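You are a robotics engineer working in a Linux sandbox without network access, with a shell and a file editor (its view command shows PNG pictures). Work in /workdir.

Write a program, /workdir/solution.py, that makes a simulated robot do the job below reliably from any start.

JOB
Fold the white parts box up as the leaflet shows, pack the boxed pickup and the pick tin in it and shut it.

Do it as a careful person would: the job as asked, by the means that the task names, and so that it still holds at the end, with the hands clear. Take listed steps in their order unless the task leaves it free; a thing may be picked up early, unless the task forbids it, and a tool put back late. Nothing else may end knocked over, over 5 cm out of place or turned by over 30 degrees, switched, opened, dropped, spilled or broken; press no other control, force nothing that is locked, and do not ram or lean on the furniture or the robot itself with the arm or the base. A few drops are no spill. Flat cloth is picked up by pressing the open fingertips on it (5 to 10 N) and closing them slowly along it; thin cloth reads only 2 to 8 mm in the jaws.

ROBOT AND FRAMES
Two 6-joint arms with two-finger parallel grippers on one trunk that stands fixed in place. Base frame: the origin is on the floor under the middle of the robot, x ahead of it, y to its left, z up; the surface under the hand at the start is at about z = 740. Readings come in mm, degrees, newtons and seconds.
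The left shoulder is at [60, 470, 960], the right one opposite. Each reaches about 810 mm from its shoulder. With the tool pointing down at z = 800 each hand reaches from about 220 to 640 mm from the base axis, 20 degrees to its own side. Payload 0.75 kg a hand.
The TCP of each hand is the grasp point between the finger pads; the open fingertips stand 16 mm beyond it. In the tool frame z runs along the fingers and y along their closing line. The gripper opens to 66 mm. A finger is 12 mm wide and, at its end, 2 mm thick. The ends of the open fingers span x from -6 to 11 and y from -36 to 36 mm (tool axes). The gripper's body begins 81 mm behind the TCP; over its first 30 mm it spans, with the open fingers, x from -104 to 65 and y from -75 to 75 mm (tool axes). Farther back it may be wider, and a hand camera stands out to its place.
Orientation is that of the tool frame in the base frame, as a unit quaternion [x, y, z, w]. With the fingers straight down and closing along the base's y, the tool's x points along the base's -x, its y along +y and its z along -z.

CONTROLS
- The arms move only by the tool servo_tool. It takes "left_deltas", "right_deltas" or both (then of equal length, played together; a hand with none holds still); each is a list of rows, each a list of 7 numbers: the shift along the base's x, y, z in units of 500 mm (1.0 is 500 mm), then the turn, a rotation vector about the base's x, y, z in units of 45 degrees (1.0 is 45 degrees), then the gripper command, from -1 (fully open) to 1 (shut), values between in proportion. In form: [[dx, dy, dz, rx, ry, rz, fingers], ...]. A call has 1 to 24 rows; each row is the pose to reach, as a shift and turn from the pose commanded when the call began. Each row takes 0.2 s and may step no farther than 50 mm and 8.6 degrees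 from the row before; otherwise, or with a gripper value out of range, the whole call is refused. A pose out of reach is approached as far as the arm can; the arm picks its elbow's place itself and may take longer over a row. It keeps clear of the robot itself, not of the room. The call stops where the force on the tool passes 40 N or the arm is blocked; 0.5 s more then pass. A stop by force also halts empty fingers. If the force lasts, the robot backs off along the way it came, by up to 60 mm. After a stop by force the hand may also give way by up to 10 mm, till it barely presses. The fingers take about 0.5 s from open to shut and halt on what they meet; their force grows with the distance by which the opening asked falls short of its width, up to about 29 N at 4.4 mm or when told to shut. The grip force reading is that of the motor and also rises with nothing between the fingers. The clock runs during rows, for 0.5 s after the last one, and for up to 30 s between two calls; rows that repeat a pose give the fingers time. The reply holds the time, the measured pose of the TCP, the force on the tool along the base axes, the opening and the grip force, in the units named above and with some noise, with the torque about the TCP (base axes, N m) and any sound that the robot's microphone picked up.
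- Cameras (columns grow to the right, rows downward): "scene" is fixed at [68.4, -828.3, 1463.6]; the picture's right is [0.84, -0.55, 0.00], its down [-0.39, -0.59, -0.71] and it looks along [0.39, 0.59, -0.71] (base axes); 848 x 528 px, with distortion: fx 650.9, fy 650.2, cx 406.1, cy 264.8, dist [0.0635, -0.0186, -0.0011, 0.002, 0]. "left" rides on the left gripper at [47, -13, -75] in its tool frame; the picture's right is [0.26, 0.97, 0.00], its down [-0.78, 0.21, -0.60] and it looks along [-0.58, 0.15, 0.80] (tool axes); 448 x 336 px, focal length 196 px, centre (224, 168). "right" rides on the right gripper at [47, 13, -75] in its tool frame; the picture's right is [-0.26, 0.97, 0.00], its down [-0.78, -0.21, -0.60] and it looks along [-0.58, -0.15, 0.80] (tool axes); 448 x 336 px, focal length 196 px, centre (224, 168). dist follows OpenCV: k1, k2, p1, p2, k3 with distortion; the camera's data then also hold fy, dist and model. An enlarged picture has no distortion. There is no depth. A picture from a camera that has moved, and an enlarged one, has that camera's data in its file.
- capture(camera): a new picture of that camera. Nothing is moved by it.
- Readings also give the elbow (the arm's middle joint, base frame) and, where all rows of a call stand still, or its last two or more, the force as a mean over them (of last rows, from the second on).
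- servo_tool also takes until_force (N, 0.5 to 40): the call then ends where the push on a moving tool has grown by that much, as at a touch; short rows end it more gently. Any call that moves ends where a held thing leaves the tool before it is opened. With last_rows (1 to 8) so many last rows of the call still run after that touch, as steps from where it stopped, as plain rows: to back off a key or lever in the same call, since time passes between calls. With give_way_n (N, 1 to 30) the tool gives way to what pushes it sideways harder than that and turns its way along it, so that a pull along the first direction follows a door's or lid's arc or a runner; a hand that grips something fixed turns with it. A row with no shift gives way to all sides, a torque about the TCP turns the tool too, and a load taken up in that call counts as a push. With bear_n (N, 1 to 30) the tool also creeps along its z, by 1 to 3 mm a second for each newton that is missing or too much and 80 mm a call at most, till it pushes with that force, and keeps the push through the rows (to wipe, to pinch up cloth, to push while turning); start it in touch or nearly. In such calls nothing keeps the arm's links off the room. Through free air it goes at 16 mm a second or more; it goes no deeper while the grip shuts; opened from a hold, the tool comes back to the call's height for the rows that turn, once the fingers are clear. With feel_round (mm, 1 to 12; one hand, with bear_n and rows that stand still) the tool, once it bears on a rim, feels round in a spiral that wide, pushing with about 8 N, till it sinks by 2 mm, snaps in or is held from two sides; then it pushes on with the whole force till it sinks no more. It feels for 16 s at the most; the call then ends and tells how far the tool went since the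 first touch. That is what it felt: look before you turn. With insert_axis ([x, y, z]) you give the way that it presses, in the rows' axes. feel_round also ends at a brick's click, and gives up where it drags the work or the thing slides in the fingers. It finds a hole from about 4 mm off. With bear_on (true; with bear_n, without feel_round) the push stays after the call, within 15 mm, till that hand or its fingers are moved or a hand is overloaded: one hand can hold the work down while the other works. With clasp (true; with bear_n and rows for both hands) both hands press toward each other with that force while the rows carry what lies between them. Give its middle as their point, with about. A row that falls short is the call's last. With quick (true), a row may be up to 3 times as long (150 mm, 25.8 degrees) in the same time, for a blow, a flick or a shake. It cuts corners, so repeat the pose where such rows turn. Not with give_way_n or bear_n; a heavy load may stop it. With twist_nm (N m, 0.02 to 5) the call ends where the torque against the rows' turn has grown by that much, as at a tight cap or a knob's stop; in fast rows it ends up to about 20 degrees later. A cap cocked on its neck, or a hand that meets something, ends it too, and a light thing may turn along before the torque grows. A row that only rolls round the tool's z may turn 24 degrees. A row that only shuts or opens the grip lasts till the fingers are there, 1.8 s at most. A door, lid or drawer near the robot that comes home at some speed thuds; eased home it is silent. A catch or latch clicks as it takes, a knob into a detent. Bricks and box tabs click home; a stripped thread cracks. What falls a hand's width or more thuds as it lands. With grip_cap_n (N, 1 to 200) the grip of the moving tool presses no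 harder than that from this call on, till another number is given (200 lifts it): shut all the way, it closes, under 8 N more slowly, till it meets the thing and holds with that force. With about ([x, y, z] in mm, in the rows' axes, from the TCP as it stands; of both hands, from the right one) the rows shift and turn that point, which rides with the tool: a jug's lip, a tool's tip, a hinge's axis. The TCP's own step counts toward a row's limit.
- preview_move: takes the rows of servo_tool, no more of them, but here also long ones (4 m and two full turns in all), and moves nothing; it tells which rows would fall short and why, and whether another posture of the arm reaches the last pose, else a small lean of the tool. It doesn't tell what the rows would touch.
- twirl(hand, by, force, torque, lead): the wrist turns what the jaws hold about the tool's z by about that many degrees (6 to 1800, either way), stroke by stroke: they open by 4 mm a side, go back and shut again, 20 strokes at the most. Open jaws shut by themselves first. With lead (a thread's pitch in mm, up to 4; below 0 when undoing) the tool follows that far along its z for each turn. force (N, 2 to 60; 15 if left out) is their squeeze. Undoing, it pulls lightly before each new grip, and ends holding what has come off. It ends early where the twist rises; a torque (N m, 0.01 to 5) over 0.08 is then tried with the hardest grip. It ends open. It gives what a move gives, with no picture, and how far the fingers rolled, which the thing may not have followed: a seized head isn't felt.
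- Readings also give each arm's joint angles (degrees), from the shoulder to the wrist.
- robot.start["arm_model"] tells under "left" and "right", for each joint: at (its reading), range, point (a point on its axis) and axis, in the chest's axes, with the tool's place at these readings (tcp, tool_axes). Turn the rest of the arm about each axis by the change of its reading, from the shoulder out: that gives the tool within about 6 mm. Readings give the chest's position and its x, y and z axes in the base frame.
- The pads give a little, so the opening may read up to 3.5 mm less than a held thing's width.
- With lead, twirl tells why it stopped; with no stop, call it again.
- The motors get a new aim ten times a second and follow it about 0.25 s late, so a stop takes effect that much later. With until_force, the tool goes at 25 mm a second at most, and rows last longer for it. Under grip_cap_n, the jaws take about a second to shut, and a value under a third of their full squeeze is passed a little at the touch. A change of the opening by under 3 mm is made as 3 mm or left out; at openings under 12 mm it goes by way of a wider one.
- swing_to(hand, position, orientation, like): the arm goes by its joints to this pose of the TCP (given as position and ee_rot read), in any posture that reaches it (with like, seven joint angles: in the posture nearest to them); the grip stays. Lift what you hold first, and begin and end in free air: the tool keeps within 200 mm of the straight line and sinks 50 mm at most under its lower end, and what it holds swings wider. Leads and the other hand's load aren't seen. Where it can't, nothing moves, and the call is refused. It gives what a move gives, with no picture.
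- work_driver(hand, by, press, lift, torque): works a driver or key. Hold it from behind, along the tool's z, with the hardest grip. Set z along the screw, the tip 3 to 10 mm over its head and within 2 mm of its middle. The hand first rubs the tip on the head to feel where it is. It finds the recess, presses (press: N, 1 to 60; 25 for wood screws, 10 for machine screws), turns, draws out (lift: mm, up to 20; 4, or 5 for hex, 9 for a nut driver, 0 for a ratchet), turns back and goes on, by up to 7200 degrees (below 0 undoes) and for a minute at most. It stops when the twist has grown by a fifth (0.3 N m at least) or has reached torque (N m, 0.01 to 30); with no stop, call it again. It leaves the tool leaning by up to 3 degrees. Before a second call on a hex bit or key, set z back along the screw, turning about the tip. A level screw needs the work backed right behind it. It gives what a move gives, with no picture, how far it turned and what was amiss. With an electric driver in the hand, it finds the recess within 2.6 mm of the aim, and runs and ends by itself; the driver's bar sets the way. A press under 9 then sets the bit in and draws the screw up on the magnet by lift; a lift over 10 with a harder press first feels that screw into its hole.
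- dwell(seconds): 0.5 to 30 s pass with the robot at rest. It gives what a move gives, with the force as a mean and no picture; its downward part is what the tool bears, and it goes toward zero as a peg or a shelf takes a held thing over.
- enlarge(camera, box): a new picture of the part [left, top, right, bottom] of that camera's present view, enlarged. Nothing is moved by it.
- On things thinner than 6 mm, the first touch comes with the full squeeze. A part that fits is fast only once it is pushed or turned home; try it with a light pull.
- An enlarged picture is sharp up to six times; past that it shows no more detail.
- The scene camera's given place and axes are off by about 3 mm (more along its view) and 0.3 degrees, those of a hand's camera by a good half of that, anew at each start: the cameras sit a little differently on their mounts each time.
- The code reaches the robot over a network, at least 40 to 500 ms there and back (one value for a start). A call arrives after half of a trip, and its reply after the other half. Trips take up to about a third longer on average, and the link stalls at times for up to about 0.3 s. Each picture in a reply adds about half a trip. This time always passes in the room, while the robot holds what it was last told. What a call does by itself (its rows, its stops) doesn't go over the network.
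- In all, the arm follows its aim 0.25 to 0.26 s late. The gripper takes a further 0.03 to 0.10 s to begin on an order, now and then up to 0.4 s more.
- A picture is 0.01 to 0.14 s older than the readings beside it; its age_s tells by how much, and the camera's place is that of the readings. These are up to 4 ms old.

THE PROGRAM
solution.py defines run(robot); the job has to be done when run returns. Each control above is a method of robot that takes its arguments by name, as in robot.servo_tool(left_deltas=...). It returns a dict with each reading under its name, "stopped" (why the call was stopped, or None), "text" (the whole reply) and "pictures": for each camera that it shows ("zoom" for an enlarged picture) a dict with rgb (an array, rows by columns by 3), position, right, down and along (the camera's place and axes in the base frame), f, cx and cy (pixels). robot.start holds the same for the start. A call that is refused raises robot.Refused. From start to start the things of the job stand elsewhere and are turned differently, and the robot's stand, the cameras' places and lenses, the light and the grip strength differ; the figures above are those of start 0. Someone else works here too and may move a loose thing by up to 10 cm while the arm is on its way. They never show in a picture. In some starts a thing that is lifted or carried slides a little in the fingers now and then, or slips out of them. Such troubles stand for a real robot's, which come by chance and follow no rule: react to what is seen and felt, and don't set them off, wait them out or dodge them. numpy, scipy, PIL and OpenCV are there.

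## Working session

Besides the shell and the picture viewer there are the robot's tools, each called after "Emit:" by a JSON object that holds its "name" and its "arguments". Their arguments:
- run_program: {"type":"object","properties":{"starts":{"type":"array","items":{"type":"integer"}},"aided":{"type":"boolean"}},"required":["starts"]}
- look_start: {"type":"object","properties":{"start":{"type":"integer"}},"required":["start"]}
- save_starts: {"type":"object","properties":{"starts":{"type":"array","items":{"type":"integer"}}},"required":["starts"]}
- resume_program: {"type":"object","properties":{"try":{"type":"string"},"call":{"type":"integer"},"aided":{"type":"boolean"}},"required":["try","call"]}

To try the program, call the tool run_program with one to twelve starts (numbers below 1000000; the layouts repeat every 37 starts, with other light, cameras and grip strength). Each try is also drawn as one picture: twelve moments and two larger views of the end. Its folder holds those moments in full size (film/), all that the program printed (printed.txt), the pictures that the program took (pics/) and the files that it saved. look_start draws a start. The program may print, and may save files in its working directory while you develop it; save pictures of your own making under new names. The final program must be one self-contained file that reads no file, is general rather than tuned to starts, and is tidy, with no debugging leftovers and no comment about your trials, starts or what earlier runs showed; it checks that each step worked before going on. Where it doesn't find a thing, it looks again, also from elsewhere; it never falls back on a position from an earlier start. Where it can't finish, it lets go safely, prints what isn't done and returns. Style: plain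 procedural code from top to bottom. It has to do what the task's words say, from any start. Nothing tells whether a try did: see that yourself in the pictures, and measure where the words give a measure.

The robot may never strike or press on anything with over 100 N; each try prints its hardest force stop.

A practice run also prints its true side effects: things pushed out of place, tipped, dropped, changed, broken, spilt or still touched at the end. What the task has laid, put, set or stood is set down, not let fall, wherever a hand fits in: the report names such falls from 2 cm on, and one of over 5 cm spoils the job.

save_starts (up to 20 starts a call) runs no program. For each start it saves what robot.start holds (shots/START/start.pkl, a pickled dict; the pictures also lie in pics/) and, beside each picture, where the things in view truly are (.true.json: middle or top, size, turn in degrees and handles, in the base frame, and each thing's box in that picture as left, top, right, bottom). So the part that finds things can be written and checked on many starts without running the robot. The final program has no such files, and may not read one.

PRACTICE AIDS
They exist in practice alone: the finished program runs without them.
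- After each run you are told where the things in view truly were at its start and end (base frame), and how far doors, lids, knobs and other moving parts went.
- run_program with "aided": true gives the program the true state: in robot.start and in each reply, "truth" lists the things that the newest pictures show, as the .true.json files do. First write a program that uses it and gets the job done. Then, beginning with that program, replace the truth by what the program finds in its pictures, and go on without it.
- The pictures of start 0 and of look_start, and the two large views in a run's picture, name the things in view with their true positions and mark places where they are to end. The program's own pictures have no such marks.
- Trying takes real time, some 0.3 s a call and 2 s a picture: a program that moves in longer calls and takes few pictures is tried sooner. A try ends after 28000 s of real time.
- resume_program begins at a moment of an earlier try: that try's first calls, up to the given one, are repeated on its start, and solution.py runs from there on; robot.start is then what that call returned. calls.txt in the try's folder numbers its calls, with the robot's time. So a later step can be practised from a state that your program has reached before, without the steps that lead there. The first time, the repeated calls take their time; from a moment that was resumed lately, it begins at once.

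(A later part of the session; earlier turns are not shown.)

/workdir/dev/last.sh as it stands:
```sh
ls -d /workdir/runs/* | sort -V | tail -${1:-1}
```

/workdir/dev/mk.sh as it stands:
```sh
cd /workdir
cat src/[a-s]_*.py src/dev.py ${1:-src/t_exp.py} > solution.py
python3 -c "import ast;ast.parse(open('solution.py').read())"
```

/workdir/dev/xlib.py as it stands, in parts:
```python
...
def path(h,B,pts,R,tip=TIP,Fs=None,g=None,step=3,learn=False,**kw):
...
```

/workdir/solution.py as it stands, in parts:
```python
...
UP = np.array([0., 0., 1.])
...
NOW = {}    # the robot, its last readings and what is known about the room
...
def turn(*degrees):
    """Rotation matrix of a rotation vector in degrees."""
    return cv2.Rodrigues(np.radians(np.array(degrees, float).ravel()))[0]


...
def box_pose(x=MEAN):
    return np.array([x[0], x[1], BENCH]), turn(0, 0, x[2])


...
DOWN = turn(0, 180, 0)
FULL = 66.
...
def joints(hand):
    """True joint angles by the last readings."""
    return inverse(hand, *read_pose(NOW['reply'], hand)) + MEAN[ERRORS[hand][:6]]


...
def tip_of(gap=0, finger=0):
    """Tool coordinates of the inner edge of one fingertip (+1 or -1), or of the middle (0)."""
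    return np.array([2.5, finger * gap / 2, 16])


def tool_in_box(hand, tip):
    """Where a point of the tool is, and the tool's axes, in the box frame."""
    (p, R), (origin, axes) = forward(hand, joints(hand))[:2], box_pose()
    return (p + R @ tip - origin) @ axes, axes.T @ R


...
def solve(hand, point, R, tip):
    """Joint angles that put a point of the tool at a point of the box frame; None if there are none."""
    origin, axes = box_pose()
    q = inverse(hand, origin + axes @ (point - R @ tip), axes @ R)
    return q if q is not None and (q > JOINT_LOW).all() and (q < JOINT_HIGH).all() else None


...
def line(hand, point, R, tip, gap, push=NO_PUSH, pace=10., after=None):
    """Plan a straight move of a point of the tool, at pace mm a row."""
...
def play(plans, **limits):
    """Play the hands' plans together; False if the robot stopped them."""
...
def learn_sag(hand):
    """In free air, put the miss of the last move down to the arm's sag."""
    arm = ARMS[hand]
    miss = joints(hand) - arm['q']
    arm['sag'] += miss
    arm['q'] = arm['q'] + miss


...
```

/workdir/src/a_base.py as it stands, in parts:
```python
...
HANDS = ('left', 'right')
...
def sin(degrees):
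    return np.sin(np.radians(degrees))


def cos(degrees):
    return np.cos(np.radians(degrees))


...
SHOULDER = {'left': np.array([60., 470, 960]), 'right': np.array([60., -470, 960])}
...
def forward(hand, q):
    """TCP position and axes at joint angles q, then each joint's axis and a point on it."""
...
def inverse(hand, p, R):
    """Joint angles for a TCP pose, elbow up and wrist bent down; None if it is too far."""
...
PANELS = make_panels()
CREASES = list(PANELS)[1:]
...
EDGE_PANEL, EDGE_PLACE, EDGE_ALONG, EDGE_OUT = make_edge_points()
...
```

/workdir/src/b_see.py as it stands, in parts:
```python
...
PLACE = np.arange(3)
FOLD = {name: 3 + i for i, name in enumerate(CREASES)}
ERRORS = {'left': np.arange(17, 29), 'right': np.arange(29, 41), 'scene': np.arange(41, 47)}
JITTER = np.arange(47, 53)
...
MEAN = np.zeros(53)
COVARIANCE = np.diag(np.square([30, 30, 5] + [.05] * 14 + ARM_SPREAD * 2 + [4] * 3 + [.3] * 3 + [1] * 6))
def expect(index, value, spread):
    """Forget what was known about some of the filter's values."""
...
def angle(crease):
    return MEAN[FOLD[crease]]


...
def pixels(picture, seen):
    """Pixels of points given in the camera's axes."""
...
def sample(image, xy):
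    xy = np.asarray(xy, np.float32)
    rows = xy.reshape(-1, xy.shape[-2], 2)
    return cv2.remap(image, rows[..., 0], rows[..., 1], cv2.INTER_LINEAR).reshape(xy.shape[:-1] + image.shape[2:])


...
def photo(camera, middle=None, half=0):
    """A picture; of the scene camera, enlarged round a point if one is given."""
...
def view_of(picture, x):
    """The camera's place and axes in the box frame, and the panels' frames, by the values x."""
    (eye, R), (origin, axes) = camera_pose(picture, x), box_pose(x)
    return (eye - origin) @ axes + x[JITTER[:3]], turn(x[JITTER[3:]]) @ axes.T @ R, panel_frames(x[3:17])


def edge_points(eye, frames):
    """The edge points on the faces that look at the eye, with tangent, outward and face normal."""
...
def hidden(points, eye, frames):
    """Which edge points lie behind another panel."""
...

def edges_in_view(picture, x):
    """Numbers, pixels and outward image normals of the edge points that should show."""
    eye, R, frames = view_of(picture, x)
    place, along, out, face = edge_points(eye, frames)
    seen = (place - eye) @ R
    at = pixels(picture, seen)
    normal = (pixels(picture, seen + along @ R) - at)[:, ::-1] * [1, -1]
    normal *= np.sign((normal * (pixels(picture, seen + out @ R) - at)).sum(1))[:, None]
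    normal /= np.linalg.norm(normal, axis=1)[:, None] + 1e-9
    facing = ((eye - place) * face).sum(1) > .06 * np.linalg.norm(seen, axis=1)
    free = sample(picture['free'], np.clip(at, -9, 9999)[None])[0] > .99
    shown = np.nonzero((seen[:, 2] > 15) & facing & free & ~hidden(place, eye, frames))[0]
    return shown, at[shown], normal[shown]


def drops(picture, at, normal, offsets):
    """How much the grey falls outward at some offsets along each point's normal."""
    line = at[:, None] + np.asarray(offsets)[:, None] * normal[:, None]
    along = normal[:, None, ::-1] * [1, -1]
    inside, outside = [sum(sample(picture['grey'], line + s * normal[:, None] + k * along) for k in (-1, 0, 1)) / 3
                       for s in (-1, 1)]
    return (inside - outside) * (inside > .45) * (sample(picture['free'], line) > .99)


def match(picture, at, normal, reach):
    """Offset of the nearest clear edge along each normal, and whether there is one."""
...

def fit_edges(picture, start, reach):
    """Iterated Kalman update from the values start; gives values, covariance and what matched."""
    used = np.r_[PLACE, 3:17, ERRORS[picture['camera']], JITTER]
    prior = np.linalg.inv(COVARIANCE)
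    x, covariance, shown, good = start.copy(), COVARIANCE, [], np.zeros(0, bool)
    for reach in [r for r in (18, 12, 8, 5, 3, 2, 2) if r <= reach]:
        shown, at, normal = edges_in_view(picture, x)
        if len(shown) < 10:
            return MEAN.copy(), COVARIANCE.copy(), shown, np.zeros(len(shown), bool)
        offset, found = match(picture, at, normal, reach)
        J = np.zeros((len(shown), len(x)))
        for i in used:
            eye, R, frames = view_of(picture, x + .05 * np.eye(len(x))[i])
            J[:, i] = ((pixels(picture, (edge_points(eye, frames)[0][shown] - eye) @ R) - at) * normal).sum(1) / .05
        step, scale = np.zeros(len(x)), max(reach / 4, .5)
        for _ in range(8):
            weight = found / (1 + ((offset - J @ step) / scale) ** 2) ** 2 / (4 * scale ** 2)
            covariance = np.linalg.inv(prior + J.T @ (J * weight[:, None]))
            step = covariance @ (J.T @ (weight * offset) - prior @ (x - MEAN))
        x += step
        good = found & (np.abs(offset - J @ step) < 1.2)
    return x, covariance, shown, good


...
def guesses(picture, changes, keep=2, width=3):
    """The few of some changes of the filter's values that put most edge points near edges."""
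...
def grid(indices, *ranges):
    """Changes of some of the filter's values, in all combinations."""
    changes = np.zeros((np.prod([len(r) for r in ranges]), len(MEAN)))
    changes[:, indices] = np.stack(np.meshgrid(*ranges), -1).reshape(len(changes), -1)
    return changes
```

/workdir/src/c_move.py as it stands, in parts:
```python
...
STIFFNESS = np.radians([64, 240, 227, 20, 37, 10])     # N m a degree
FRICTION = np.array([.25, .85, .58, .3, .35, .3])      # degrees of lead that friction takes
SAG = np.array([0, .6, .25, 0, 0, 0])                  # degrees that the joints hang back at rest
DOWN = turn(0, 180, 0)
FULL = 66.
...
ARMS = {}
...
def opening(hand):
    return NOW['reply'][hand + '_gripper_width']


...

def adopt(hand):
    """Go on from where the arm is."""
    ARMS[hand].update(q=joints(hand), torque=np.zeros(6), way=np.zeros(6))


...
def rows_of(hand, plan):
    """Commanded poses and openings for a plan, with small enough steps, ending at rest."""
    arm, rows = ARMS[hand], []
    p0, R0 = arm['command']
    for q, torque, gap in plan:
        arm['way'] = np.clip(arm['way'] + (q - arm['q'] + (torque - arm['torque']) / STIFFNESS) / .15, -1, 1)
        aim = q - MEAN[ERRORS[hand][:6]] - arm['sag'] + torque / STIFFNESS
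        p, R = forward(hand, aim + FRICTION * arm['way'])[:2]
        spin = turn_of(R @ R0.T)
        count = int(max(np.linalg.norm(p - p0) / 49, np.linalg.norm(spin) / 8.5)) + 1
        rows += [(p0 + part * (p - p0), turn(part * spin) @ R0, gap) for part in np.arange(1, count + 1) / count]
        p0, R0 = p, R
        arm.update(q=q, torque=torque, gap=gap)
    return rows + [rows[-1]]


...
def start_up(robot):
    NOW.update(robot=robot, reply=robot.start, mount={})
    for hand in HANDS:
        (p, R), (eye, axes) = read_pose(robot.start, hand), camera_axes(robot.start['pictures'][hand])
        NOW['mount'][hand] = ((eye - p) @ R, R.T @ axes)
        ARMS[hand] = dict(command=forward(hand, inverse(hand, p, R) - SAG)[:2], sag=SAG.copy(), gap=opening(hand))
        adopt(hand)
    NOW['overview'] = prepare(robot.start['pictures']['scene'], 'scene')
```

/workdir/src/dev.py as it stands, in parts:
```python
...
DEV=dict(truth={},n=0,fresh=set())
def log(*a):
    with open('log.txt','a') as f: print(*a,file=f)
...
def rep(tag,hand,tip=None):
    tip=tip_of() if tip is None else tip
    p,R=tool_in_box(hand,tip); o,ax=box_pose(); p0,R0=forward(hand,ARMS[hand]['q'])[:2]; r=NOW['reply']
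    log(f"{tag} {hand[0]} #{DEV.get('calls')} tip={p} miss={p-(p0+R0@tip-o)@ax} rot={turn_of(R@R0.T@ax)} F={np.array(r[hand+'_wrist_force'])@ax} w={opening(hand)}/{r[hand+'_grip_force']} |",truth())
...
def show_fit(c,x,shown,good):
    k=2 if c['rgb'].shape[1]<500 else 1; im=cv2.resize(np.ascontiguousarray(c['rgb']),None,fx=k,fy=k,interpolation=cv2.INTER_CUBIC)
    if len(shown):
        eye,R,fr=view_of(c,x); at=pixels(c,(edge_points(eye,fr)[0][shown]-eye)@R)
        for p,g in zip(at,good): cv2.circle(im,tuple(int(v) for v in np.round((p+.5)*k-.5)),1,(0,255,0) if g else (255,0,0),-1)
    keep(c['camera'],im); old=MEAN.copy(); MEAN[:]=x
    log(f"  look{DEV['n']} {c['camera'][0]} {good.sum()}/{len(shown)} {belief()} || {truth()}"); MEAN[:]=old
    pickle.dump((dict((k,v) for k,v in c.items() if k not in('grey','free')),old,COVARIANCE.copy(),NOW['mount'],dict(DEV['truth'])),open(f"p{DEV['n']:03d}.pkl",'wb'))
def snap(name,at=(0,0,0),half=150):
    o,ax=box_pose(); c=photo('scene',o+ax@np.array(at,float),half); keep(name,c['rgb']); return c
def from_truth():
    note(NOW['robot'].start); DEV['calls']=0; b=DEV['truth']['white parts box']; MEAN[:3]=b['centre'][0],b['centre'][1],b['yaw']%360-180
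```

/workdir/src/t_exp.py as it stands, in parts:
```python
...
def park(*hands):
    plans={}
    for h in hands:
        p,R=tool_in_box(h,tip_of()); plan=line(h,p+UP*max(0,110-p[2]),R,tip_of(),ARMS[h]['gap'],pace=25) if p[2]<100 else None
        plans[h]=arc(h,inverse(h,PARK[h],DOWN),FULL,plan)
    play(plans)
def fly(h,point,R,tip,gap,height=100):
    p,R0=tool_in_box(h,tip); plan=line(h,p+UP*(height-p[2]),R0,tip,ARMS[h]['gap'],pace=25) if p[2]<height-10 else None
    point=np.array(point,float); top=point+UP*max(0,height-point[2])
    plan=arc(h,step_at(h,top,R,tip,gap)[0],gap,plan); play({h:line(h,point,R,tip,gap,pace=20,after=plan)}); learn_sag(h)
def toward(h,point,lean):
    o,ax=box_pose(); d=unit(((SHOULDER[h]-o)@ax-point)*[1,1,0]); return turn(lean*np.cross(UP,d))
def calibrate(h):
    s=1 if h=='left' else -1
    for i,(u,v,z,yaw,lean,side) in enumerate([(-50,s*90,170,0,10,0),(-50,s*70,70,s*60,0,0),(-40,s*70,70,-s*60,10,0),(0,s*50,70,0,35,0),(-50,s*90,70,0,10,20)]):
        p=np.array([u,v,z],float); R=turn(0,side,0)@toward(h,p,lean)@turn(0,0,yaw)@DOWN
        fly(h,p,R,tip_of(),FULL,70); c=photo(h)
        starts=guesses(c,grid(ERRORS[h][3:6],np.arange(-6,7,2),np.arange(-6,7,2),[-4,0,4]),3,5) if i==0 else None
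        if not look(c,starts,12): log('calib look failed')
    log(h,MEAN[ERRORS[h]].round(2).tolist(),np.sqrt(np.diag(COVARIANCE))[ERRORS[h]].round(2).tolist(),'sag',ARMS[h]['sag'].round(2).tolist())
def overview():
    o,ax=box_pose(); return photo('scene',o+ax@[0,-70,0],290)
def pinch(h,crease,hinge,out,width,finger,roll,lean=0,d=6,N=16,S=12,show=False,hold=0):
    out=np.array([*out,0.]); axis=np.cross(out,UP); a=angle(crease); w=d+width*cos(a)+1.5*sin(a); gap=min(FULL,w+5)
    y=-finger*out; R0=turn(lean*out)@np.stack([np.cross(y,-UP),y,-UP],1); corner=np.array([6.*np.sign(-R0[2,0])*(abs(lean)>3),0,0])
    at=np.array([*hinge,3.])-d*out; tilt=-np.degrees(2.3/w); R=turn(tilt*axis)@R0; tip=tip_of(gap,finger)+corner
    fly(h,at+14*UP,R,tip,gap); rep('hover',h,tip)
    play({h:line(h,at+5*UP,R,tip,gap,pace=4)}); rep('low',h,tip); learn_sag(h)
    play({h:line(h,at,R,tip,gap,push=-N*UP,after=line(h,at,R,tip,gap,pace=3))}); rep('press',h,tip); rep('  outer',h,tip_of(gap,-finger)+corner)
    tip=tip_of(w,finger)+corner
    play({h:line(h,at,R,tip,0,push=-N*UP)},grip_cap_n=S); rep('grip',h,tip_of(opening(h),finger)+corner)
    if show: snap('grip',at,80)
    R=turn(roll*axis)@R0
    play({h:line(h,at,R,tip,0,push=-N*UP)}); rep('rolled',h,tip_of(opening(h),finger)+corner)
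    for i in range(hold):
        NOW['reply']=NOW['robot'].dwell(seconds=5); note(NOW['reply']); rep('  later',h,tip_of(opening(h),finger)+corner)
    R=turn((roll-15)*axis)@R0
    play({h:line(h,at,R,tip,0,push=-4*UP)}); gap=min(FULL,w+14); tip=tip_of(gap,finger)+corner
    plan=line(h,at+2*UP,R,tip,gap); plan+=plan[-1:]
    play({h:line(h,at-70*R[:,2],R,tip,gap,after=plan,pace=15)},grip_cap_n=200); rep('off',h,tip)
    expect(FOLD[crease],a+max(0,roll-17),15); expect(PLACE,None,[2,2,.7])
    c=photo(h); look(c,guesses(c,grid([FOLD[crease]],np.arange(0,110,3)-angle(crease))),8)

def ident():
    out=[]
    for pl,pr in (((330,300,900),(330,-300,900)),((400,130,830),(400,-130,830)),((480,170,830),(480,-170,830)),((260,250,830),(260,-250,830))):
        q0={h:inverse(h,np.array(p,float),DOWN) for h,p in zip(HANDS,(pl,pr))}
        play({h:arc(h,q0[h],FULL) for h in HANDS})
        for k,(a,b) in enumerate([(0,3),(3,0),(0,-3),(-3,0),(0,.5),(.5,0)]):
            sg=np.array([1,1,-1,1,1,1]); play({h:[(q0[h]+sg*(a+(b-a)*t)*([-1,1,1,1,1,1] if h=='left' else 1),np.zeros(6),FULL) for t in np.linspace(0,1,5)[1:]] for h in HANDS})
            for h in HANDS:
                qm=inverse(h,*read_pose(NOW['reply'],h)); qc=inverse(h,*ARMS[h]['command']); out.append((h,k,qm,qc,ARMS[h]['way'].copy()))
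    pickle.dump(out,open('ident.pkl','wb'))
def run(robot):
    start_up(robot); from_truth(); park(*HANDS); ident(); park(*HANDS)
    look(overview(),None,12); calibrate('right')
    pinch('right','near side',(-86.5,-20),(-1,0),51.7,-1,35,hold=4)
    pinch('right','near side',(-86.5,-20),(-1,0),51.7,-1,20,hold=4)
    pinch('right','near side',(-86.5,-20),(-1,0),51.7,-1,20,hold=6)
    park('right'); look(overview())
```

```bash
cd /workdir; python3 - <<'EOF'
s=open('src/c_move.py').read()
a=s.index("FRICTION = np.array"); b=s.index("DOWN = turn")
s=s[:a]+s[b:]
s=s.replace("""def adopt(hand):""",'''def sag_and_friction(hand, q, torque):
    """Degrees that the joints hang back under the arm's weight, and that their friction takes."""
    points = forward(hand, q)[3]
    elbow, wrist = (points[2:4] - SHOULDER[hand]) @ [cos(q[0]), sin(q[0]), 0]
    weight = np.array([0, .016 * wrist, .012 * (wrist - elbow), 0, 0, 0])
    load = np.abs(weight - torque) * [0, 1, 1, 0, 0, 0]
    return weight * .12, np.array([.09, .12, .1, .1, .2, .2]) + .1 * load


def adopt(hand):''')
s=s.replace("""        aim = q - MEAN[ERRORS[hand][:6]] - arm['sag'] + torque / STIFFNESS
        p, R = forward(hand, aim + FRICTION * arm['way'])[:2]""","""        sag, friction = sag_and_friction(hand, q, torque)
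        lead = torque / STIFFNESS + friction * arm['way'] - sag - arm['sag']
        p, R = forward(hand, q - MEAN[ERRORS[hand][:6]] + lead)[:2]""")
s=s.replace("""        ARMS[hand] = dict(command=forward(hand, inverse(hand, p, R) - SAG)[:2], sag=SAG.copy(), gap=opening(hand))
""","""        q = inverse(hand, p, R)
        command = forward(hand, q - sag_and_friction(hand, q, 0)[0])[:2]
        ARMS[hand] = dict(command=command, sag=np.zeros(6), gap=opening(hand))
""")
open('src/c_move.py','w').write(s)

s=open('src/b_see.py').read()
a=s.index("def edges_in_view"); 
s=s[:a]+'''def edges_in_view(picture, x, panels):
    """Numbers, pixels and outward image normals of those edge points of some panels that should show."""
    eye, R, frames = view_of(picture, x)
    place, along, out, face = edge_points(eye, frames)
    seen = (place - eye) @ R
    at = pixels(picture, seen)
    normal = (pixels(picture, seen + along @ R) - at)[:, ::-1] * [1, -1]
    normal *= np.sign((normal * (pixels(picture, seen + out @ R) - at)).sum(1))[:, None]
    normal /= np.linalg.norm(normal, axis=1)[:, None] + 1e-9
    facing = ((eye - place) * face).sum(1) > .06 * np.linalg.norm(seen, axis=1)
    free = sample(picture['free'], np.clip(at, -9, 9999)[None])[0] > .99
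    shown = np.nonzero(np.isin(EDGE_PANEL, panels) & (seen[:, 2] > 15) & facing & free & ~hidden(place, eye, frames))[0]
    return shown, at[shown], normal[shown]


'''+s[s.index("def drops("):s.index("def fit_edges")]+'''def fit_edges(picture, start, panels, reach):
    """Iterated Kalman update from the values start; gives values, covariance and what matched."""
    used = np.r_[PLACE, 3:17, ERRORS[picture['camera']], JITTER]
    prior = np.linalg.inv(COVARIANCE)
    x = start.copy()
    for reach in [r for r in (18, 12, 8, 5, 3, 2) if r <= reach]:
        shown, at, normal = edges_in_view(picture, x, panels)
        if len(shown) < 10:
            return start, COVARIANCE.copy(), shown, np.zeros(len(shown), bool)
        offset, found = match(picture, at, normal, reach)
        J = np.zeros((len(shown), len(x)))
        for i in used:
            eye, R, frames = view_of(picture, x + .05 * np.eye(len(x))[i])
            J[:, i] = ((pixels(picture, (edge_points(eye, frames)[0][shown] - eye) @ R) - at) * normal).sum(1) / .05
        step, scale = np.zeros(len(x)), max(reach / 4, .5)
        for _ in range(8):
            weight = found / (1 + ((offset - J @ step) / scale) ** 2) ** 2 / (4 * scale ** 2)
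            covariance = np.linalg.inv(prior + J.T @ (J * weight[:, None]))
            step = covariance @ (J.T @ (weight * offset) - prior @ (x - MEAN))
        x += step
        good = found & (np.abs(offset - J @ step) < 1.2)
    return x, covariance, shown, good


def scan(picture, x, panels, choices, keep=1, width=3):
    """The few combinations of choices (index: values) that put most edge points near edges."""
    tries, scores = [], []
    for values in itertools.product(*choices.values()):
        tries.append(x.copy())
        tries[-1][list(choices)] = values
        shown, at, normal = edges_in_view(picture, tries[-1], panels)
        offsets = np.arange(-width, width + 1.)
        near = (drops(picture, at, normal, offsets) if len(shown) else np.zeros((0, len(offsets)))).clip(0, .15)
        scores.append(((near * (1 - .3 * (offsets / width) ** 2)).max(1) - .05).sum())
    return [tries[i] for i in np.argsort(scores)[::-1][:keep]]


def carried_by(crease):
    """A crease's panel and all panels that hang on it."""
    return [crease] + [name for child in CREASES if PANELS[child][0] == crease for name in carried_by(child)]


def look(picture, moved=0., unsure=None, share=.6):
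    """Correct the filter by a picture; False, with nothing changed, if the blank does not fit it.
    The blank may have moved by some mm, and unsure gives a range of angles for some creases."""
    before, camera, unsure = (MEAN.copy(), COVARIANCE.copy()), picture['camera'], unsure or {}
    expect(JITTER, 0, [.3] * 3 + [.02] * 3 if camera == 'scene' else [.4] * 3 + [.12] * 3)
    COVARIANCE[PLACE, PLACE] += np.square([moved, moved, moved / 3])
    for crease, (low, high) in unsure.items():
        expect(FOLD[crease], np.clip(angle(crease), low, high), (high - low) / 3)
    sure = [name for name in PANELS if not any(name in carried_by(crease) for crease in unsure)]
    starts = [MEAN]
    wrist = ERRORS[camera][3:6]
    if camera != 'scene' and COVARIANCE[wrist[0], wrist[0]] > 2:
        starts = scan(picture, MEAN, sure, dict(zip(wrist, [range(-6, 7, 2)] * 2 + [(-4, 0, 4)])), 3, 5)
    elif moved > 3:
        steps = np.arange(-round(moved / 2.5), round(moved / 2.5) + 1) * 5.
        starts = [MEAN] + scan(picture, MEAN, sure, {0: MEAN[0] + steps, 1: MEAN[1] + steps}, 2, 4)
    x = max((fit_edges(picture, start, sure, 12) for start in starts), key=lambda fit: fit[3].sum())[0]
    for crease in sorted(unsure, key=CREASES.index):
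        own = [name for name in carried_by(crease)
               if not any(name in carried_by(other) for other in unsure if other in carried_by(crease)[1:])]
        x = scan(picture, x, own, {FOLD[crease]: np.arange(unsure[crease][0], unsure[crease][1] + 1, 2.)})[0]
    x, covariance, shown, good = fit_edges(picture, x, list(PANELS), 5)
    show_fit(picture, x, shown, good)  # DEV
    fits = good.sum() >= max(30, share * len(shown))
    MEAN[:], COVARIANCE[:] = (x, covariance) if fits else before
    return fits


'''
open('src/b_see.py','w').write(s)
s=open('src/a_base.py').read(); open('src/a_base.py','w').write("import itertools\n\n"+s)
s=open('src/t_exp.py').read()
s=s.replace("""        starts=guesses(c,grid(ERRORS[h][3:6],np.arange(-6,7,2),np.arange(-6,7,2),[-4,0,4]),3,5) if i==0 else None
        if not look(c,starts,12)""","        if not look(c)")
s=s.replace("""    expect(FOLD[crease],a+max(0,roll-17),15); expect(PLACE,None,[2,2,.7])
    c=photo(h); look(c,guesses(c,grid([FOLD[crease]],np.arange(0,110,3)-angle(crease))),8)
""","""    look(photo(h),6,{crease:(0,110)})
""")
s=s.replace("dwell(seconds=5)","dwell(seconds=30)")
s=s[:s.index('def ident')]+'''
def run(robot):
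    start_up(robot); from_truth(); park(*HANDS)
    look(overview()); calibrate('right')
    pinch('right','near side',(-86.5,-20),(-1,0),51.7,-1,45,N=14)
    pinch('right','near side',(-86.5,-20),(-1,0),51.7,-1,45,N=14,hold=1)
    pinch('right','near side',(-86.5,-20),(-1,0),51.7,-1,20,N=14,S=25,d=3,hold=1)
    pinch('right','near side',(-86.5,-20),(-1,0),51.7,-1,20,N=14,S=25,d=3,hold=3)
    pinch('right','near side',(-86.5,-20),(-1,0),51.7,-1,50,N=14,S=25,d=3,hold=1)
    park('right'); look(overview(),3)
'''
open('src/t_exp.py','w').write(s)
EOF
sh dev/mk.sh
```

```text
(no output)
```

Emit:
{"name": "run_program", "arguments": {"starts": [12], "aided": true}}

```text
start 12: the program crashed; ended at 249 s after 54 calls; force stops 0; side effects: po box is still touched; po box right side is still touched; picture: runs/014_start12/film.png
truly, at the start (base frame, mm): white parts box middle [425.0, -79.0, 741.0], turned -175.0 degrees; boxed pickup middle [501.0, 188.0, 750.0], turned -14.0 degrees; white parts box inside top [425.0, -81.0, 743.0], turned -175.0 degrees; pick tin middle [392.0, 169.0, 749.0], turned -171.0 degrees; white parts box right side middle [313.0, -88.0, 741.0], turned to -0.0 degrees (shut 90.0, open 0.0); white parts box right back ear middle [321.0, -194.0, 741.0], turned to 0.0 degrees (shut 90.0, open 0.0); white parts box back wall middle [433.0, -186.0, 741.0], turned to -0.0 degrees (shut 90.0, open 0.0); white parts box right front ear middle [304.0, 20.0, 741.0], turned to -0.0 degrees (shut 90.0, open 0.0); white parts box front wall middle [416.0, 28.0, 741.0], turned to -0.0 degrees (shut 90.0, open 0.0); white parts box right lid wing middle [340.0, -299.0, 741.0], turned to 0.0 degrees (shut 90.0, open 0.0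); white parts box inner wall middle [412.0, 85.0, 741.0], turned to -0.0 degrees (shut 90.0, open 0.0); white parts box wall top middle [414.0, 57.0, 741.0], turned to -0.0 degrees (shut 90.0, open 0.0); white parts box lid middle [441.0, -287.0, 741.0], turned to 0.0 degrees (shut 90.0, open 0.0); white parts box left side middle [536.0, -70.0, 741.0], turned to 0.0 degrees (shut 90.0, open 0.0); white parts box left back ear middle [545.0, -176.0, 741.0], turned to 0.0 degrees (shut 90.0, open 0.0); green power lead middle [390.0, 421.0, 743.0]
truly, at the end (base frame, mm): white parts box middle [428.0, -73.0, 741.0], turned -178.0 degrees; boxed pickup middle [501.0, 188.0, 750.0], turned -14.0 degrees; white parts box inside top [428.0, -75.0, 743.0], turned -178.0 degrees; pick tin middle [392.0, 169.0, 749.0], turned -171.0 degrees; white parts box right side middle [340.0, -76.0, 767.0], turned to 85.9 degrees (shut 90.0, open 0.0); white parts box right back ear middle [344.0, -183.0, 767.0], turned to 0.1 degrees (shut 90.0, open 0.0); white parts box back wall middle [432.0, -180.0, 742.0], turned to 0.1 degrees (shut 90.0, open 0.0); white parts box right front ear middle [337.0, 31.0, 767.0], turned to -0.0 degrees (shut 90.0, open 0.0); white parts box front wall middle [425.0, 34.0, 742.0], turned to 0.0 degrees (shut 90.0, open 0.0); white parts box wall top middle [424.0, 63.0, 742.0], turned to 0.0 degrees (shut 90.0, open 0.0); white parts box right lid wing middle [334.0, -289.0, 742.0], turned to 0.1 degrees (shut 90.0, open 0.0); white parts box left side middle [541.0, -70.0, 742.0], turned to 0.2 degrees (shut 90.0, open 0.0); white parts box inner wall middle [423.0, 91.0, 742.0], turned to 0.0 degrees (shut 90.0, open 0.0); white parts box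 lid middle [435.0, -282.0, 742.0], turned to -0.1 degrees (shut 90.0, open 0.0); white parts box left back ear middle [544.0, -176.0, 742.0], turned to 0.2 degrees (shut 90.0, open 0.0); green power lead middle [390.0, 421.0, 743.0]
truly, parts that move: white parts box right side turns from 90 (shut) to 0 (open) degrees: -0 at the start, -0 to 107.6 on the way, 85.9 at the end; white parts box right back ear turns from 90 (shut) to 0 (open) degrees: 0 at the start, 0 to 0.1 on the way, 0.1 at the end; white parts box back wall turns from 90 (shut) to 0 (open) degrees: -0 at the start, -0 to 0.4 on the way, 0.1 at the end; white parts box right front ear turns from 90 (shut) to 0 (open) degrees: -0 at the start, -0 to -0 on the way, -0 at the end; white parts box front wall turns from 90 (shut) to 0 (open) degrees: -0 at the start, -0 to 0.3 on the way, 0 at the end; white parts box right lid wing turns from 90 (shut) to 0 (open) degrees: 0 at the start, 0 to 0.1 on the way, 0.1 at the end; white parts box inner wall turns from 90 (shut) to 0 (open) degrees: -0 at the start, -0 to -0 on the way, 0 at the end; white parts box wall top turns from 90 (shut) to 0 (open) degrees: -0 at the start, -0 to -0 on the way, 0 at the end
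Traceback (most recent call last):
  File "solution.py", line 624, in run
    pinch('right','near side',(-86.5,-20),(-1,0),51.7,-1,50,N=14,S=25,d=3,hold=1)
    ~~~~~^^^^^^^^^^^^^^^^^^^^^^^^^^^^^^^^^^^^^^^^^^^^^^^^^^^^^^^^^^^^^^^^^^^^^^^^
  File "solution.py", line 607, in pinch
    play({h:line(h,at,R,tip,0,push=-N*UP)}); rep('rolled',h,tip_of(opening(h),finger)+corner)
            ~~~~^^^^^^^^^^^^^^^^^^^^^^^^^
  File "solution.py", line 455, in line
    last = step_at(hand, point, R, tip, gap, np.asarray(push, float))
  File "solution.py", line 442, in step_at
    raise Failed(f'the {hand} hand cannot reach its work')
<run_path>.Failed: the right hand cannot reach its work
```

```bash
cd /workdir; d=$(sh dev/last.sh); grep -v "hover\|outer" $d/log.txt | tail -n +7
```

```text
right [0.7, 0.07, 0.05, -4.16, -0.39, -1.03, -0.67, 1.86, -1.08, -0.13, -0.06, -0.02] [0.32, 0.21, 0.32, 0.11, 0.23, 0.3, 0.54, 0.48, 0.96, 0.1, 0.1, 0.2] sag [-0.04, 0.56, -0.36, -0.09, 0.28, 0.11]
low r #15 tip=[-80.2 -21.2   7.8] miss=[ 0.3 -1.2 -0.2] rot=[-0.3 -0.1 -0.2] F=[-2.5 -3.2  2.7] w=62.9/0.1 |  box=425,-79,741,5 t0
press r #16 tip=[-80.4 -19.8   4.6] miss=[0.1 0.2 1.6] rot=[0.3 0.1 0.1] F=[ 4.1  3.9 15.8] w=63.6/2.1 |  box=425,-79,741,4 t0
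grip r #17 tip=[-81.3 -20.1   4.8] miss=[-0.3 -0.1  1.8] rot=[0.3 0.4 0.3] F=[ 1.6 -0.1 14.4] w=56.8/11.2 |  box=423,-79,741,5 t0
rolled r #18 tip=[-82.2 -20.2   5.8] miss=[ 0.8 -0.2  0.3] rot=[-0.6 -1.8  1.4] F=[-10.8  -6.8  24. ] w=50.7/8.9 | Sn=49 box=425,-78,741,4 t0
   STOP stopped in row 3 (right hand): the held thing left the tool; the commanded pose is now the measured one
off r #20 tip=[-40.2 -15.4  76.3] miss=[ 5.3  4.6 12.7] rot=[ 1.6 -1.   0.1] F=[-3.9 -3.9  0.4] w=66.0/0.0 | Sn=20 box=425,-79,741,5 t0
  look7 r 166/166 Sn=20~37 box=429.6,-84.2,4.7 || Sn=20 box=425,-79,741,5 t0
low r #23 tip=[-80.4 -20.7   8.3] miss=[ 0.1 -0.7  0.3] rot=[ 0.1 -0.  -0.1] F=[ 0.9 -0.1  1.1] w=59.8/0.0 | Sn=20 box=425,-79,741,5 t0
press r #24 tip=[-81.4 -21.4   4.3] miss=[-0.9 -1.4  1.3] rot=[-0.   0.2 -0.5] F=[ 1.9  2.  16. ] w=60.5/1.0 | Sn=20 box=425,-78,741,4 t0
grip r #25 tip=[-83.6 -21.8   4.2] miss=[-1.3 -1.8  1.3] rot=[-0.1  0.3 -0.4] F=[-1.4 -2.8 16.4] w=51.3/10.2 | Sn=20 box=423,-79,741,5 t0
rolled r #26 tip=[-82.5 -21.3   5. ] miss=[ 1.6 -1.3 -1.6] rot=[-0.9 -1.4  0.8] F=[-10.1  -8.5  24.5] w=44.9/10.2 | Sn=71 box=425,-77,741,4 t0
  later r #27 tip=[-82.  -18.4   4.9] miss=[ 2.8  1.6 -2.4] rot=[-0.7 -1.9  0.3] F=[-3.1 -1.6 21.7] w=42.8/10.6 | Sn=67 box=430,-74,741,4 t0
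off r #29 tip=[-44.  -18.5  62.8] miss=[ 1.5  1.5 -0.9] rot=[-0.1 -0.1 -0.7] F=[-4.2 -1.5  0.7] w=66.0/0.1 | Sn=37 box=431,-74,741,4 t0
  look8 r 149/161 Sn=36~37 box=436.3,-78.9,4.0 || Sn=37 box=431,-74,741,4 t0
low r #32 tip=[-84.7 -22.2   6.4] miss=[-1.2 -2.2 -1.6] rot=[-0.5  0.4 -0.1] F=[-1.1 -1.7  2.2] w=51.0/0.0 | Sn=37 box=431,-74,741,4 t0
press r #33 tip=[-83.3 -20.6   4.2] miss=[ 0.2 -0.6  1.2] rot=[-0.   0.  -0.1] F=[ 1.7  1.3 14.3] w=51.3/1.9 | Sn=37 box=432,-73,741,4 t0
grip r #34 tip=[-96.  -22.4   4.2] miss=[ 5.8 -2.4  2.2] rot=[ 0.1  0.  -0.3] F=[ 3.5  1.3 12.9] w=8.8/6.3 | Sn=74 box=423,-75,741,4 t0
rolled r #35 tip=[-99.1 -24.1   4.2] miss=[ 4.8 -4.1 -6.3] rot=[-0.2 -1.1  0.4] F=[-1.1 -1.1  6. ] w=2.0/29.3 | Sn=104 box=419,-76,741,4 t0
  later r #36 tip=[-98.8 -24.1   4.2] miss=[ 5.1 -4.1 -6.2] rot=[-0.2 -0.8  0.3] F=[ 0.8 -0.6  7.6] w=2.0/29.6 | Sn=106 box=419,-76,741,4 t0
off r #38 tip=[-74.4 -17.4  74.2] miss=[3.  2.6 1.5] rot=[ 0.2 -0.5 -0.1] F=[-0.1  0.6 -2.8] w=59.5/0.0 | Sn=62 box=431,-72,741,3 t0
  look9 r 130/157 Sn=62~37 box=435.5,-76.5,2.9 || Sn=62 box=431,-72,741,3 t0
low r #41 tip=[-83.4 -20.6   7.9] miss=[ 0.1 -0.6 -0.1] rot=[-0.1 -0.1  0. ] F=[ 1.3 -0.1  1.9] w=33.7/0.1 | Sn=62 box=431,-72,741,3 t0
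press r #42 tip=[-84.  -21.2   4.2] miss=[-0.5 -1.2  1.2] rot=[ 0.2  0.1 -0.1] F=[ 3.1  2.1 15.3] w=33.7/0.1 | Sn=62 box=431,-72,741,3 t0
grip r #43 tip=[-93.1 -22.9   4.4] miss=[ 3.4 -2.9  2.4] rot=[ 0.2  0.  -0.4] F=[ 2.3 -0.7 14.9] w=2.4/19.2 | Sn=86 box=424,-74,741,3 t0
rolled r #44 tip=[-93.1 -23.9   4. ] miss=[ 2.9 -3.9 -3.6] rot=[-0.1 -1.2  0.1] F=[-4.3 -4.9 14.4] w=2.0/30.0 | Sn=105 box=424,-74,741,3 t0
  later r #45 tip=[-92.7 -23.6   4.1] miss=[ 3.4 -3.6 -3.5] rot=[-0.3 -1.   0.1] F=[-1.  -1.2 14.3] w=1.7/30.2 | Sn=107 box=424,-74,741,3 t0
  later r #46 tip=[-92.5 -23.4   4.2] miss=[ 3.6 -3.4 -3.4] rot=[-0.3 -1.  -0. ] F=[-1.1 -1.9 13.9] w=1.7/30.5 | Sn=107 box=424,-74,741,3 t0
  later r #47 tip=[-92.3 -23.2   4.2] miss=[ 3.8 -3.2 -3.4] rot=[-0.2 -1.1 -0.1] F=[-1.2 -1.3 14.4] w=1.7/29.7 | Sn=108 box=425,-74,741,3 t0
off r #49 tip=[-74.3 -19.2  72.8] miss=[3.1 0.8 0.1] rot=[ 0.1 -0.1 -0.5] F=[-0.3  0.4 -2.9] w=41.8/0.1 | Sn=63 box=435,-71,741,2 t0
  look10 r 135/163 Sn=63~37 box=440.2,-75.8,1.9 || Sn=63 box=435,-71,741,2 t0
low r #52 tip=[-83.3 -20.1   7.1] miss=[ 0.2 -0.1 -0.9] rot=[ 0.1 -0.   0.2] F=[-0.9 -1.   0.9] w=33.0/0.0 | Sn=63 box=435,-71,741,2 t0
press r #53 tip=[-84.1 -20.9   4.5] miss=[-0.6 -0.9  1.5] rot=[ 0.   0.2 -0.5] F=[ 2.6  2.5 11. ] w=32.6/0.1 | Sn=63 box=435,-71,741,2 t0
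grip r #54 tip=[-93.1 -22.7   4.3] miss=[ 3.  -2.7  2.3] rot=[-0.1  0.1 -0.6] F=[ 0.8 -0.9 14.7] w=2.4/23.5 | Sn=86 box=428,-73,741,2 t0
```

```bash
cd /workdir
head -5 runs/014_start12/calls.txt | cut -c1-200; tail -2 runs/014_start12/calls.txt | cut -c1-200
cat >> src/dev.py <<'EOF'
import os
def checkpoint(name):
    pickle.dump((MEAN.copy(),COVARIANCE.copy(),ARMS,{k:v for k,v in NOW.items() if k!='robot'},DEV),open(f'cp_{name}.pkl','wb')); log(f"CHECKPOINT {name} call {DEV['calls']}")
def restore(robot,run,name):
    m,c,a,n,d=pickle.load(open(f'/workdir/runs/{run}/cp_{name}.pkl','rb')); MEAN[:]=m; COVARIANCE[:]=c; ARMS.update(a); NOW.update(n,robot=robot); DEV.update(d)
def felt(hand,tip):
    q=joints(hand); qc=inverse(hand,*ARMS[hand]['command'])+MEAN[ERRORS[hand][:6]]; sag,fr=sag_and_friction(hand,q,ARMS[hand]['torque'])
    lead=qc+sag+ARMS[hand]['sag']-q-fr*ARMS[hand]['way']; p,R,ax,pts=forward(hand,q); J=np.cross(ax,p+R@tip-pts)/1000
    w=1/(STIFFNESS*(fr+.08)); return np.linalg.lstsq(J*w[:,None],lead*STIFFNESS*w,rcond=None)[0]@box_pose()[1]
EOF
python3 - <<'EOF'
s=open('/workdir/src/t_exp.py').read()
s=s[:s.index('def run(robot)')]
open('/workdir/src/s_tmp.py','w').write(s+'''
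def press(h,point,R,N,gap=0):
    tip=tip_of(); point=np.array(point,float)
    fly(h,point+14*UP,R,tip,gap); play({h:line(h,point+5*UP,R,tip,gap,pace=4)}); learn_sag(h)
    play({h:line(h,point,R,tip,gap,push=-N*UP,after=line(h,point,R,tip,gap,pace=3))}); rep('hold',h)
''')
open('/workdir/src/t_exp.py','w').write('''
def run(robot):
    start_up(robot); from_truth(); park(*HANDS)
    look(overview()); calibrate('left'); park('left'); calibrate('right'); checkpoint('cal')
    pinch('right','near side',(-86.5,-20),(-1,0),51.7,-1,40,N=14)
    pinch('right','near side',(-86.5,-20),(-1,0),51.7,-1,40,N=14)
    pinch('right','near side',(-86.5,-20),(-1,0),51.7,-1,20,N=14,S=25,d=3); park('right'); look(overview(),3); checkpoint('side')
    hp=np.array([20,95,3.]); Rh=toward('left',hp,25)@turn(0,0,90)@DOWN; press('left',hp,Rh,26)
    h='right'; H=np.array([-86.5,-10,1.5]); r=46; R=turn(15,0,0)@turn(0,0,-90)@DOWN; tip=tip_of(FULL,-1 if R[0,1]>0 else 1)
    def pt(a): return H+r*np.array([-cos(a),0,sin(a)])+1.5*np.array([-sin(a),0,-cos(a)])
    a0=angle('near side'); fly(h,pt(a0)+[-12,0,0],R,tip,FULL); c=snap('start'); 
    for a in np.arange(70,181,10):
        n=np.array([sin(a),0,cos(a)]); f=min(22,.11*(a-50))
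        play({h:line(h,pt(a),R,tip,FULL,push=f*n,pace=4),'left':line('left',hp,Rh,tip_of(),0,push=-26*UP-.6*f*n*[1,1,0])})
        if a in (90,130,170): snap(f'a{a}')
        rep(f'a{a}',h,tip); log('     felt',felt(h,tip),felt('left',tip_of()))
    p,_=tool_in_box(h,tip); play({h:line(h,p+[0,0,70],R,tip,FULL)}); snap('end'); rep('end',h,tip); park(*HANDS); look(overview(),10,{'near side':(0,130)})
''')
EOF
sh dev/mk.sh; python3 - <<'EOF'
import sys; sys.path.insert(0,'/workdir')
from solution import *
MEAN[:3]=425,-79,5
hp=np.array([20,95,3.]); Rh=toward('left',hp,25)@turn(0,0,90)@DOWN; print(solve('left',hp,Rh,tip_of()),Rh)
R=turn(15,0,0)@turn(0,0,-90)@DOWN; print(R,solve('right',np.array([-86,-10,45]),R,tip_of(66,1)))
EOF
```

```text
1 3.3 s servo_tool
2 3.4 s enlarge
3 7.0 s servo_tool
4 7.2 s capture
5 11.5 s servo_tool
53 247.7 s servo_tool
54 249.0 s servo_tool
[ -50.1   46.6   81.3   -0.2   27.  -144.9] [[-0.  -1.   0.2]
 [-0.9 -0.  -0.3]
 [ 0.3 -0.2 -0.9]]
[[-0.   1.   0. ]
 [ 1.   0.   0.3]
 [ 0.3  0.  -1. ]] [ 51.1  26.4 107.9  17.7  36.1 122.6]
```

Emit:
{"name": "run_program", "arguments": {"starts": [12], "aided": true}}

```text
start 12: the program ran to its end; ended at 145 s after 74 calls; force stops 1, the hardest at 42 N; side effects: none; picture: runs/015_start12/film.png
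truly, at the start (base frame, mm): white parts box middle [425.0, -79.0, 741.0], turned -175.0 degrees; boxed pickup middle [501.0, 188.0, 750.0], turned -14.0 degrees; white parts box inside top [425.0, -81.0, 743.0], turned -175.0 degrees; pick tin middle [392.0, 169.0, 749.0], turned -171.0 degrees; white parts box right side middle [313.0, -88.0, 741.0], turned to -0.0 degrees (shut 90.0, open 0.0); white parts box right back ear middle [321.0, -194.0, 741.0], turned to 0.0 degrees (shut 90.0, open 0.0); white parts box back wall middle [433.0, -186.0, 741.0], turned to -0.0 degrees (shut 90.0, open 0.0); white parts box right front ear middle [304.0, 20.0, 741.0], turned to -0.0 degrees (shut 90.0, open 0.0); white parts box front wall middle [416.0, 28.0, 741.0], turned to -0.0 degrees (shut 90.0, open 0.0); white parts box right lid wing middle [340.0, -299.0, 741.0], turned to 0.0 degrees (shut 90.0, open 0.0); white parts box inner wall middle [412.0, 85.0, 741.0], turned to -0.0 degrees (shut 90.0, open 0.0); white parts box wall top middle [414.0, 57.0, 741.0], turned to -0.0 degrees (shut 90.0, open 0.0); white parts box lid middle [441.0, -287.0, 741.0], turned to 0.0 degrees (shut 90.0, open 0.0); white parts box left side middle [536.0, -70.0, 741.0], turned to 0.0 degrees (shut 90.0, open 0.0); white parts box left back ear middle [545.0, -176.0, 741.0], turned to 0.0 degrees (shut 90.0, open 0.0); green power lead middle [390.0, 421.0, 743.0]
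truly, at the end (base frame, mm): white parts box middle [457.0, -57.0, 742.0], turned -175.0 degrees; boxed pickup middle [501.0, 188.0, 750.0], turned -14.0 degrees; white parts box inside top [458.0, -59.0, 743.0], turned -175.0 degrees; pick tin middle [392.0, 169.0, 749.0], turned -171.0 degrees; bush nut middle [341.0, -555.0, 753.0], turned -90.0 degrees; green power lead middle [390.0, 421.0, 743.0]; bush nut middle [341.0, -597.0, 753.0], turned -90.0 degrees; white parts box right lid wing middle [374.0, -278.0, 742.0], turned to 0.1 degrees (shut 90.0, open 0.0); bush nut middle [341.0, -639.0, 753.0], turned -90.0 degrees; white parts box lid flap middle [483.0, -363.0, 742.0], turned to 0.0 degrees (shut 90.0, open 0.0); green power plug middle [483.0, 388.0, 745.0], turned -90.0 degrees; green power plug middle [483.0, 452.0, 745.0], turned -90.0 degrees; red jack plug middle [473.0, 527.0, 747.0], turned -90.0 degrees; peg board middle [324.0, -660.0, 749.0], turned -90.0 degrees; white parts box lid middle [475.0, -266.0, 741.0], turned to 0.0 degrees (shut 90.0, open 0.0); white parts box right back ear middle [362.0, -172.0, 759.0], turned to 0.1 degrees (shut 90.0, open 0.0)
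truly, parts that move: white parts box right side turns from 90 (shut) to 0 (open) degrees: -0 at the start, -0 to 88.2 on the way, 44.5 at the end; white parts box right back ear turns from 90 (shut) to 0 (open) degrees: 0 at the start, 0 to 0.1 on the way, 0.1 at the end; white parts box back wall turns from 90 (shut) to 0 (open) degrees: -0 at the start, -0.4 to 0.1 on the way, -0.1 at the end; white parts box right front ear turns from 90 (shut) to 0 (open) degrees: -0 at the start, -0 to -0 on the way, -0 at the end; white parts box front wall turns from 90 (shut) to 0 (open) degrees: -0 at the start, -0.1 to 0.3 on the way, -0 at the end; white parts box right lid wing turns from 90 (shut) to 0 (open) degrees: 0 at the start, 0 to 0.1 on the way, 0.1 at the end; white parts box inner wall turns from 90 (shut) to 0 (open) degrees: -0 at the start, -0 to 0.1 on the way, 0.1 at the end; white parts box wall top turns from 90 (shut) to 0 (open) degrees: -0 at the start, -0 to 0.6 on the way, 0.6 at the end
```

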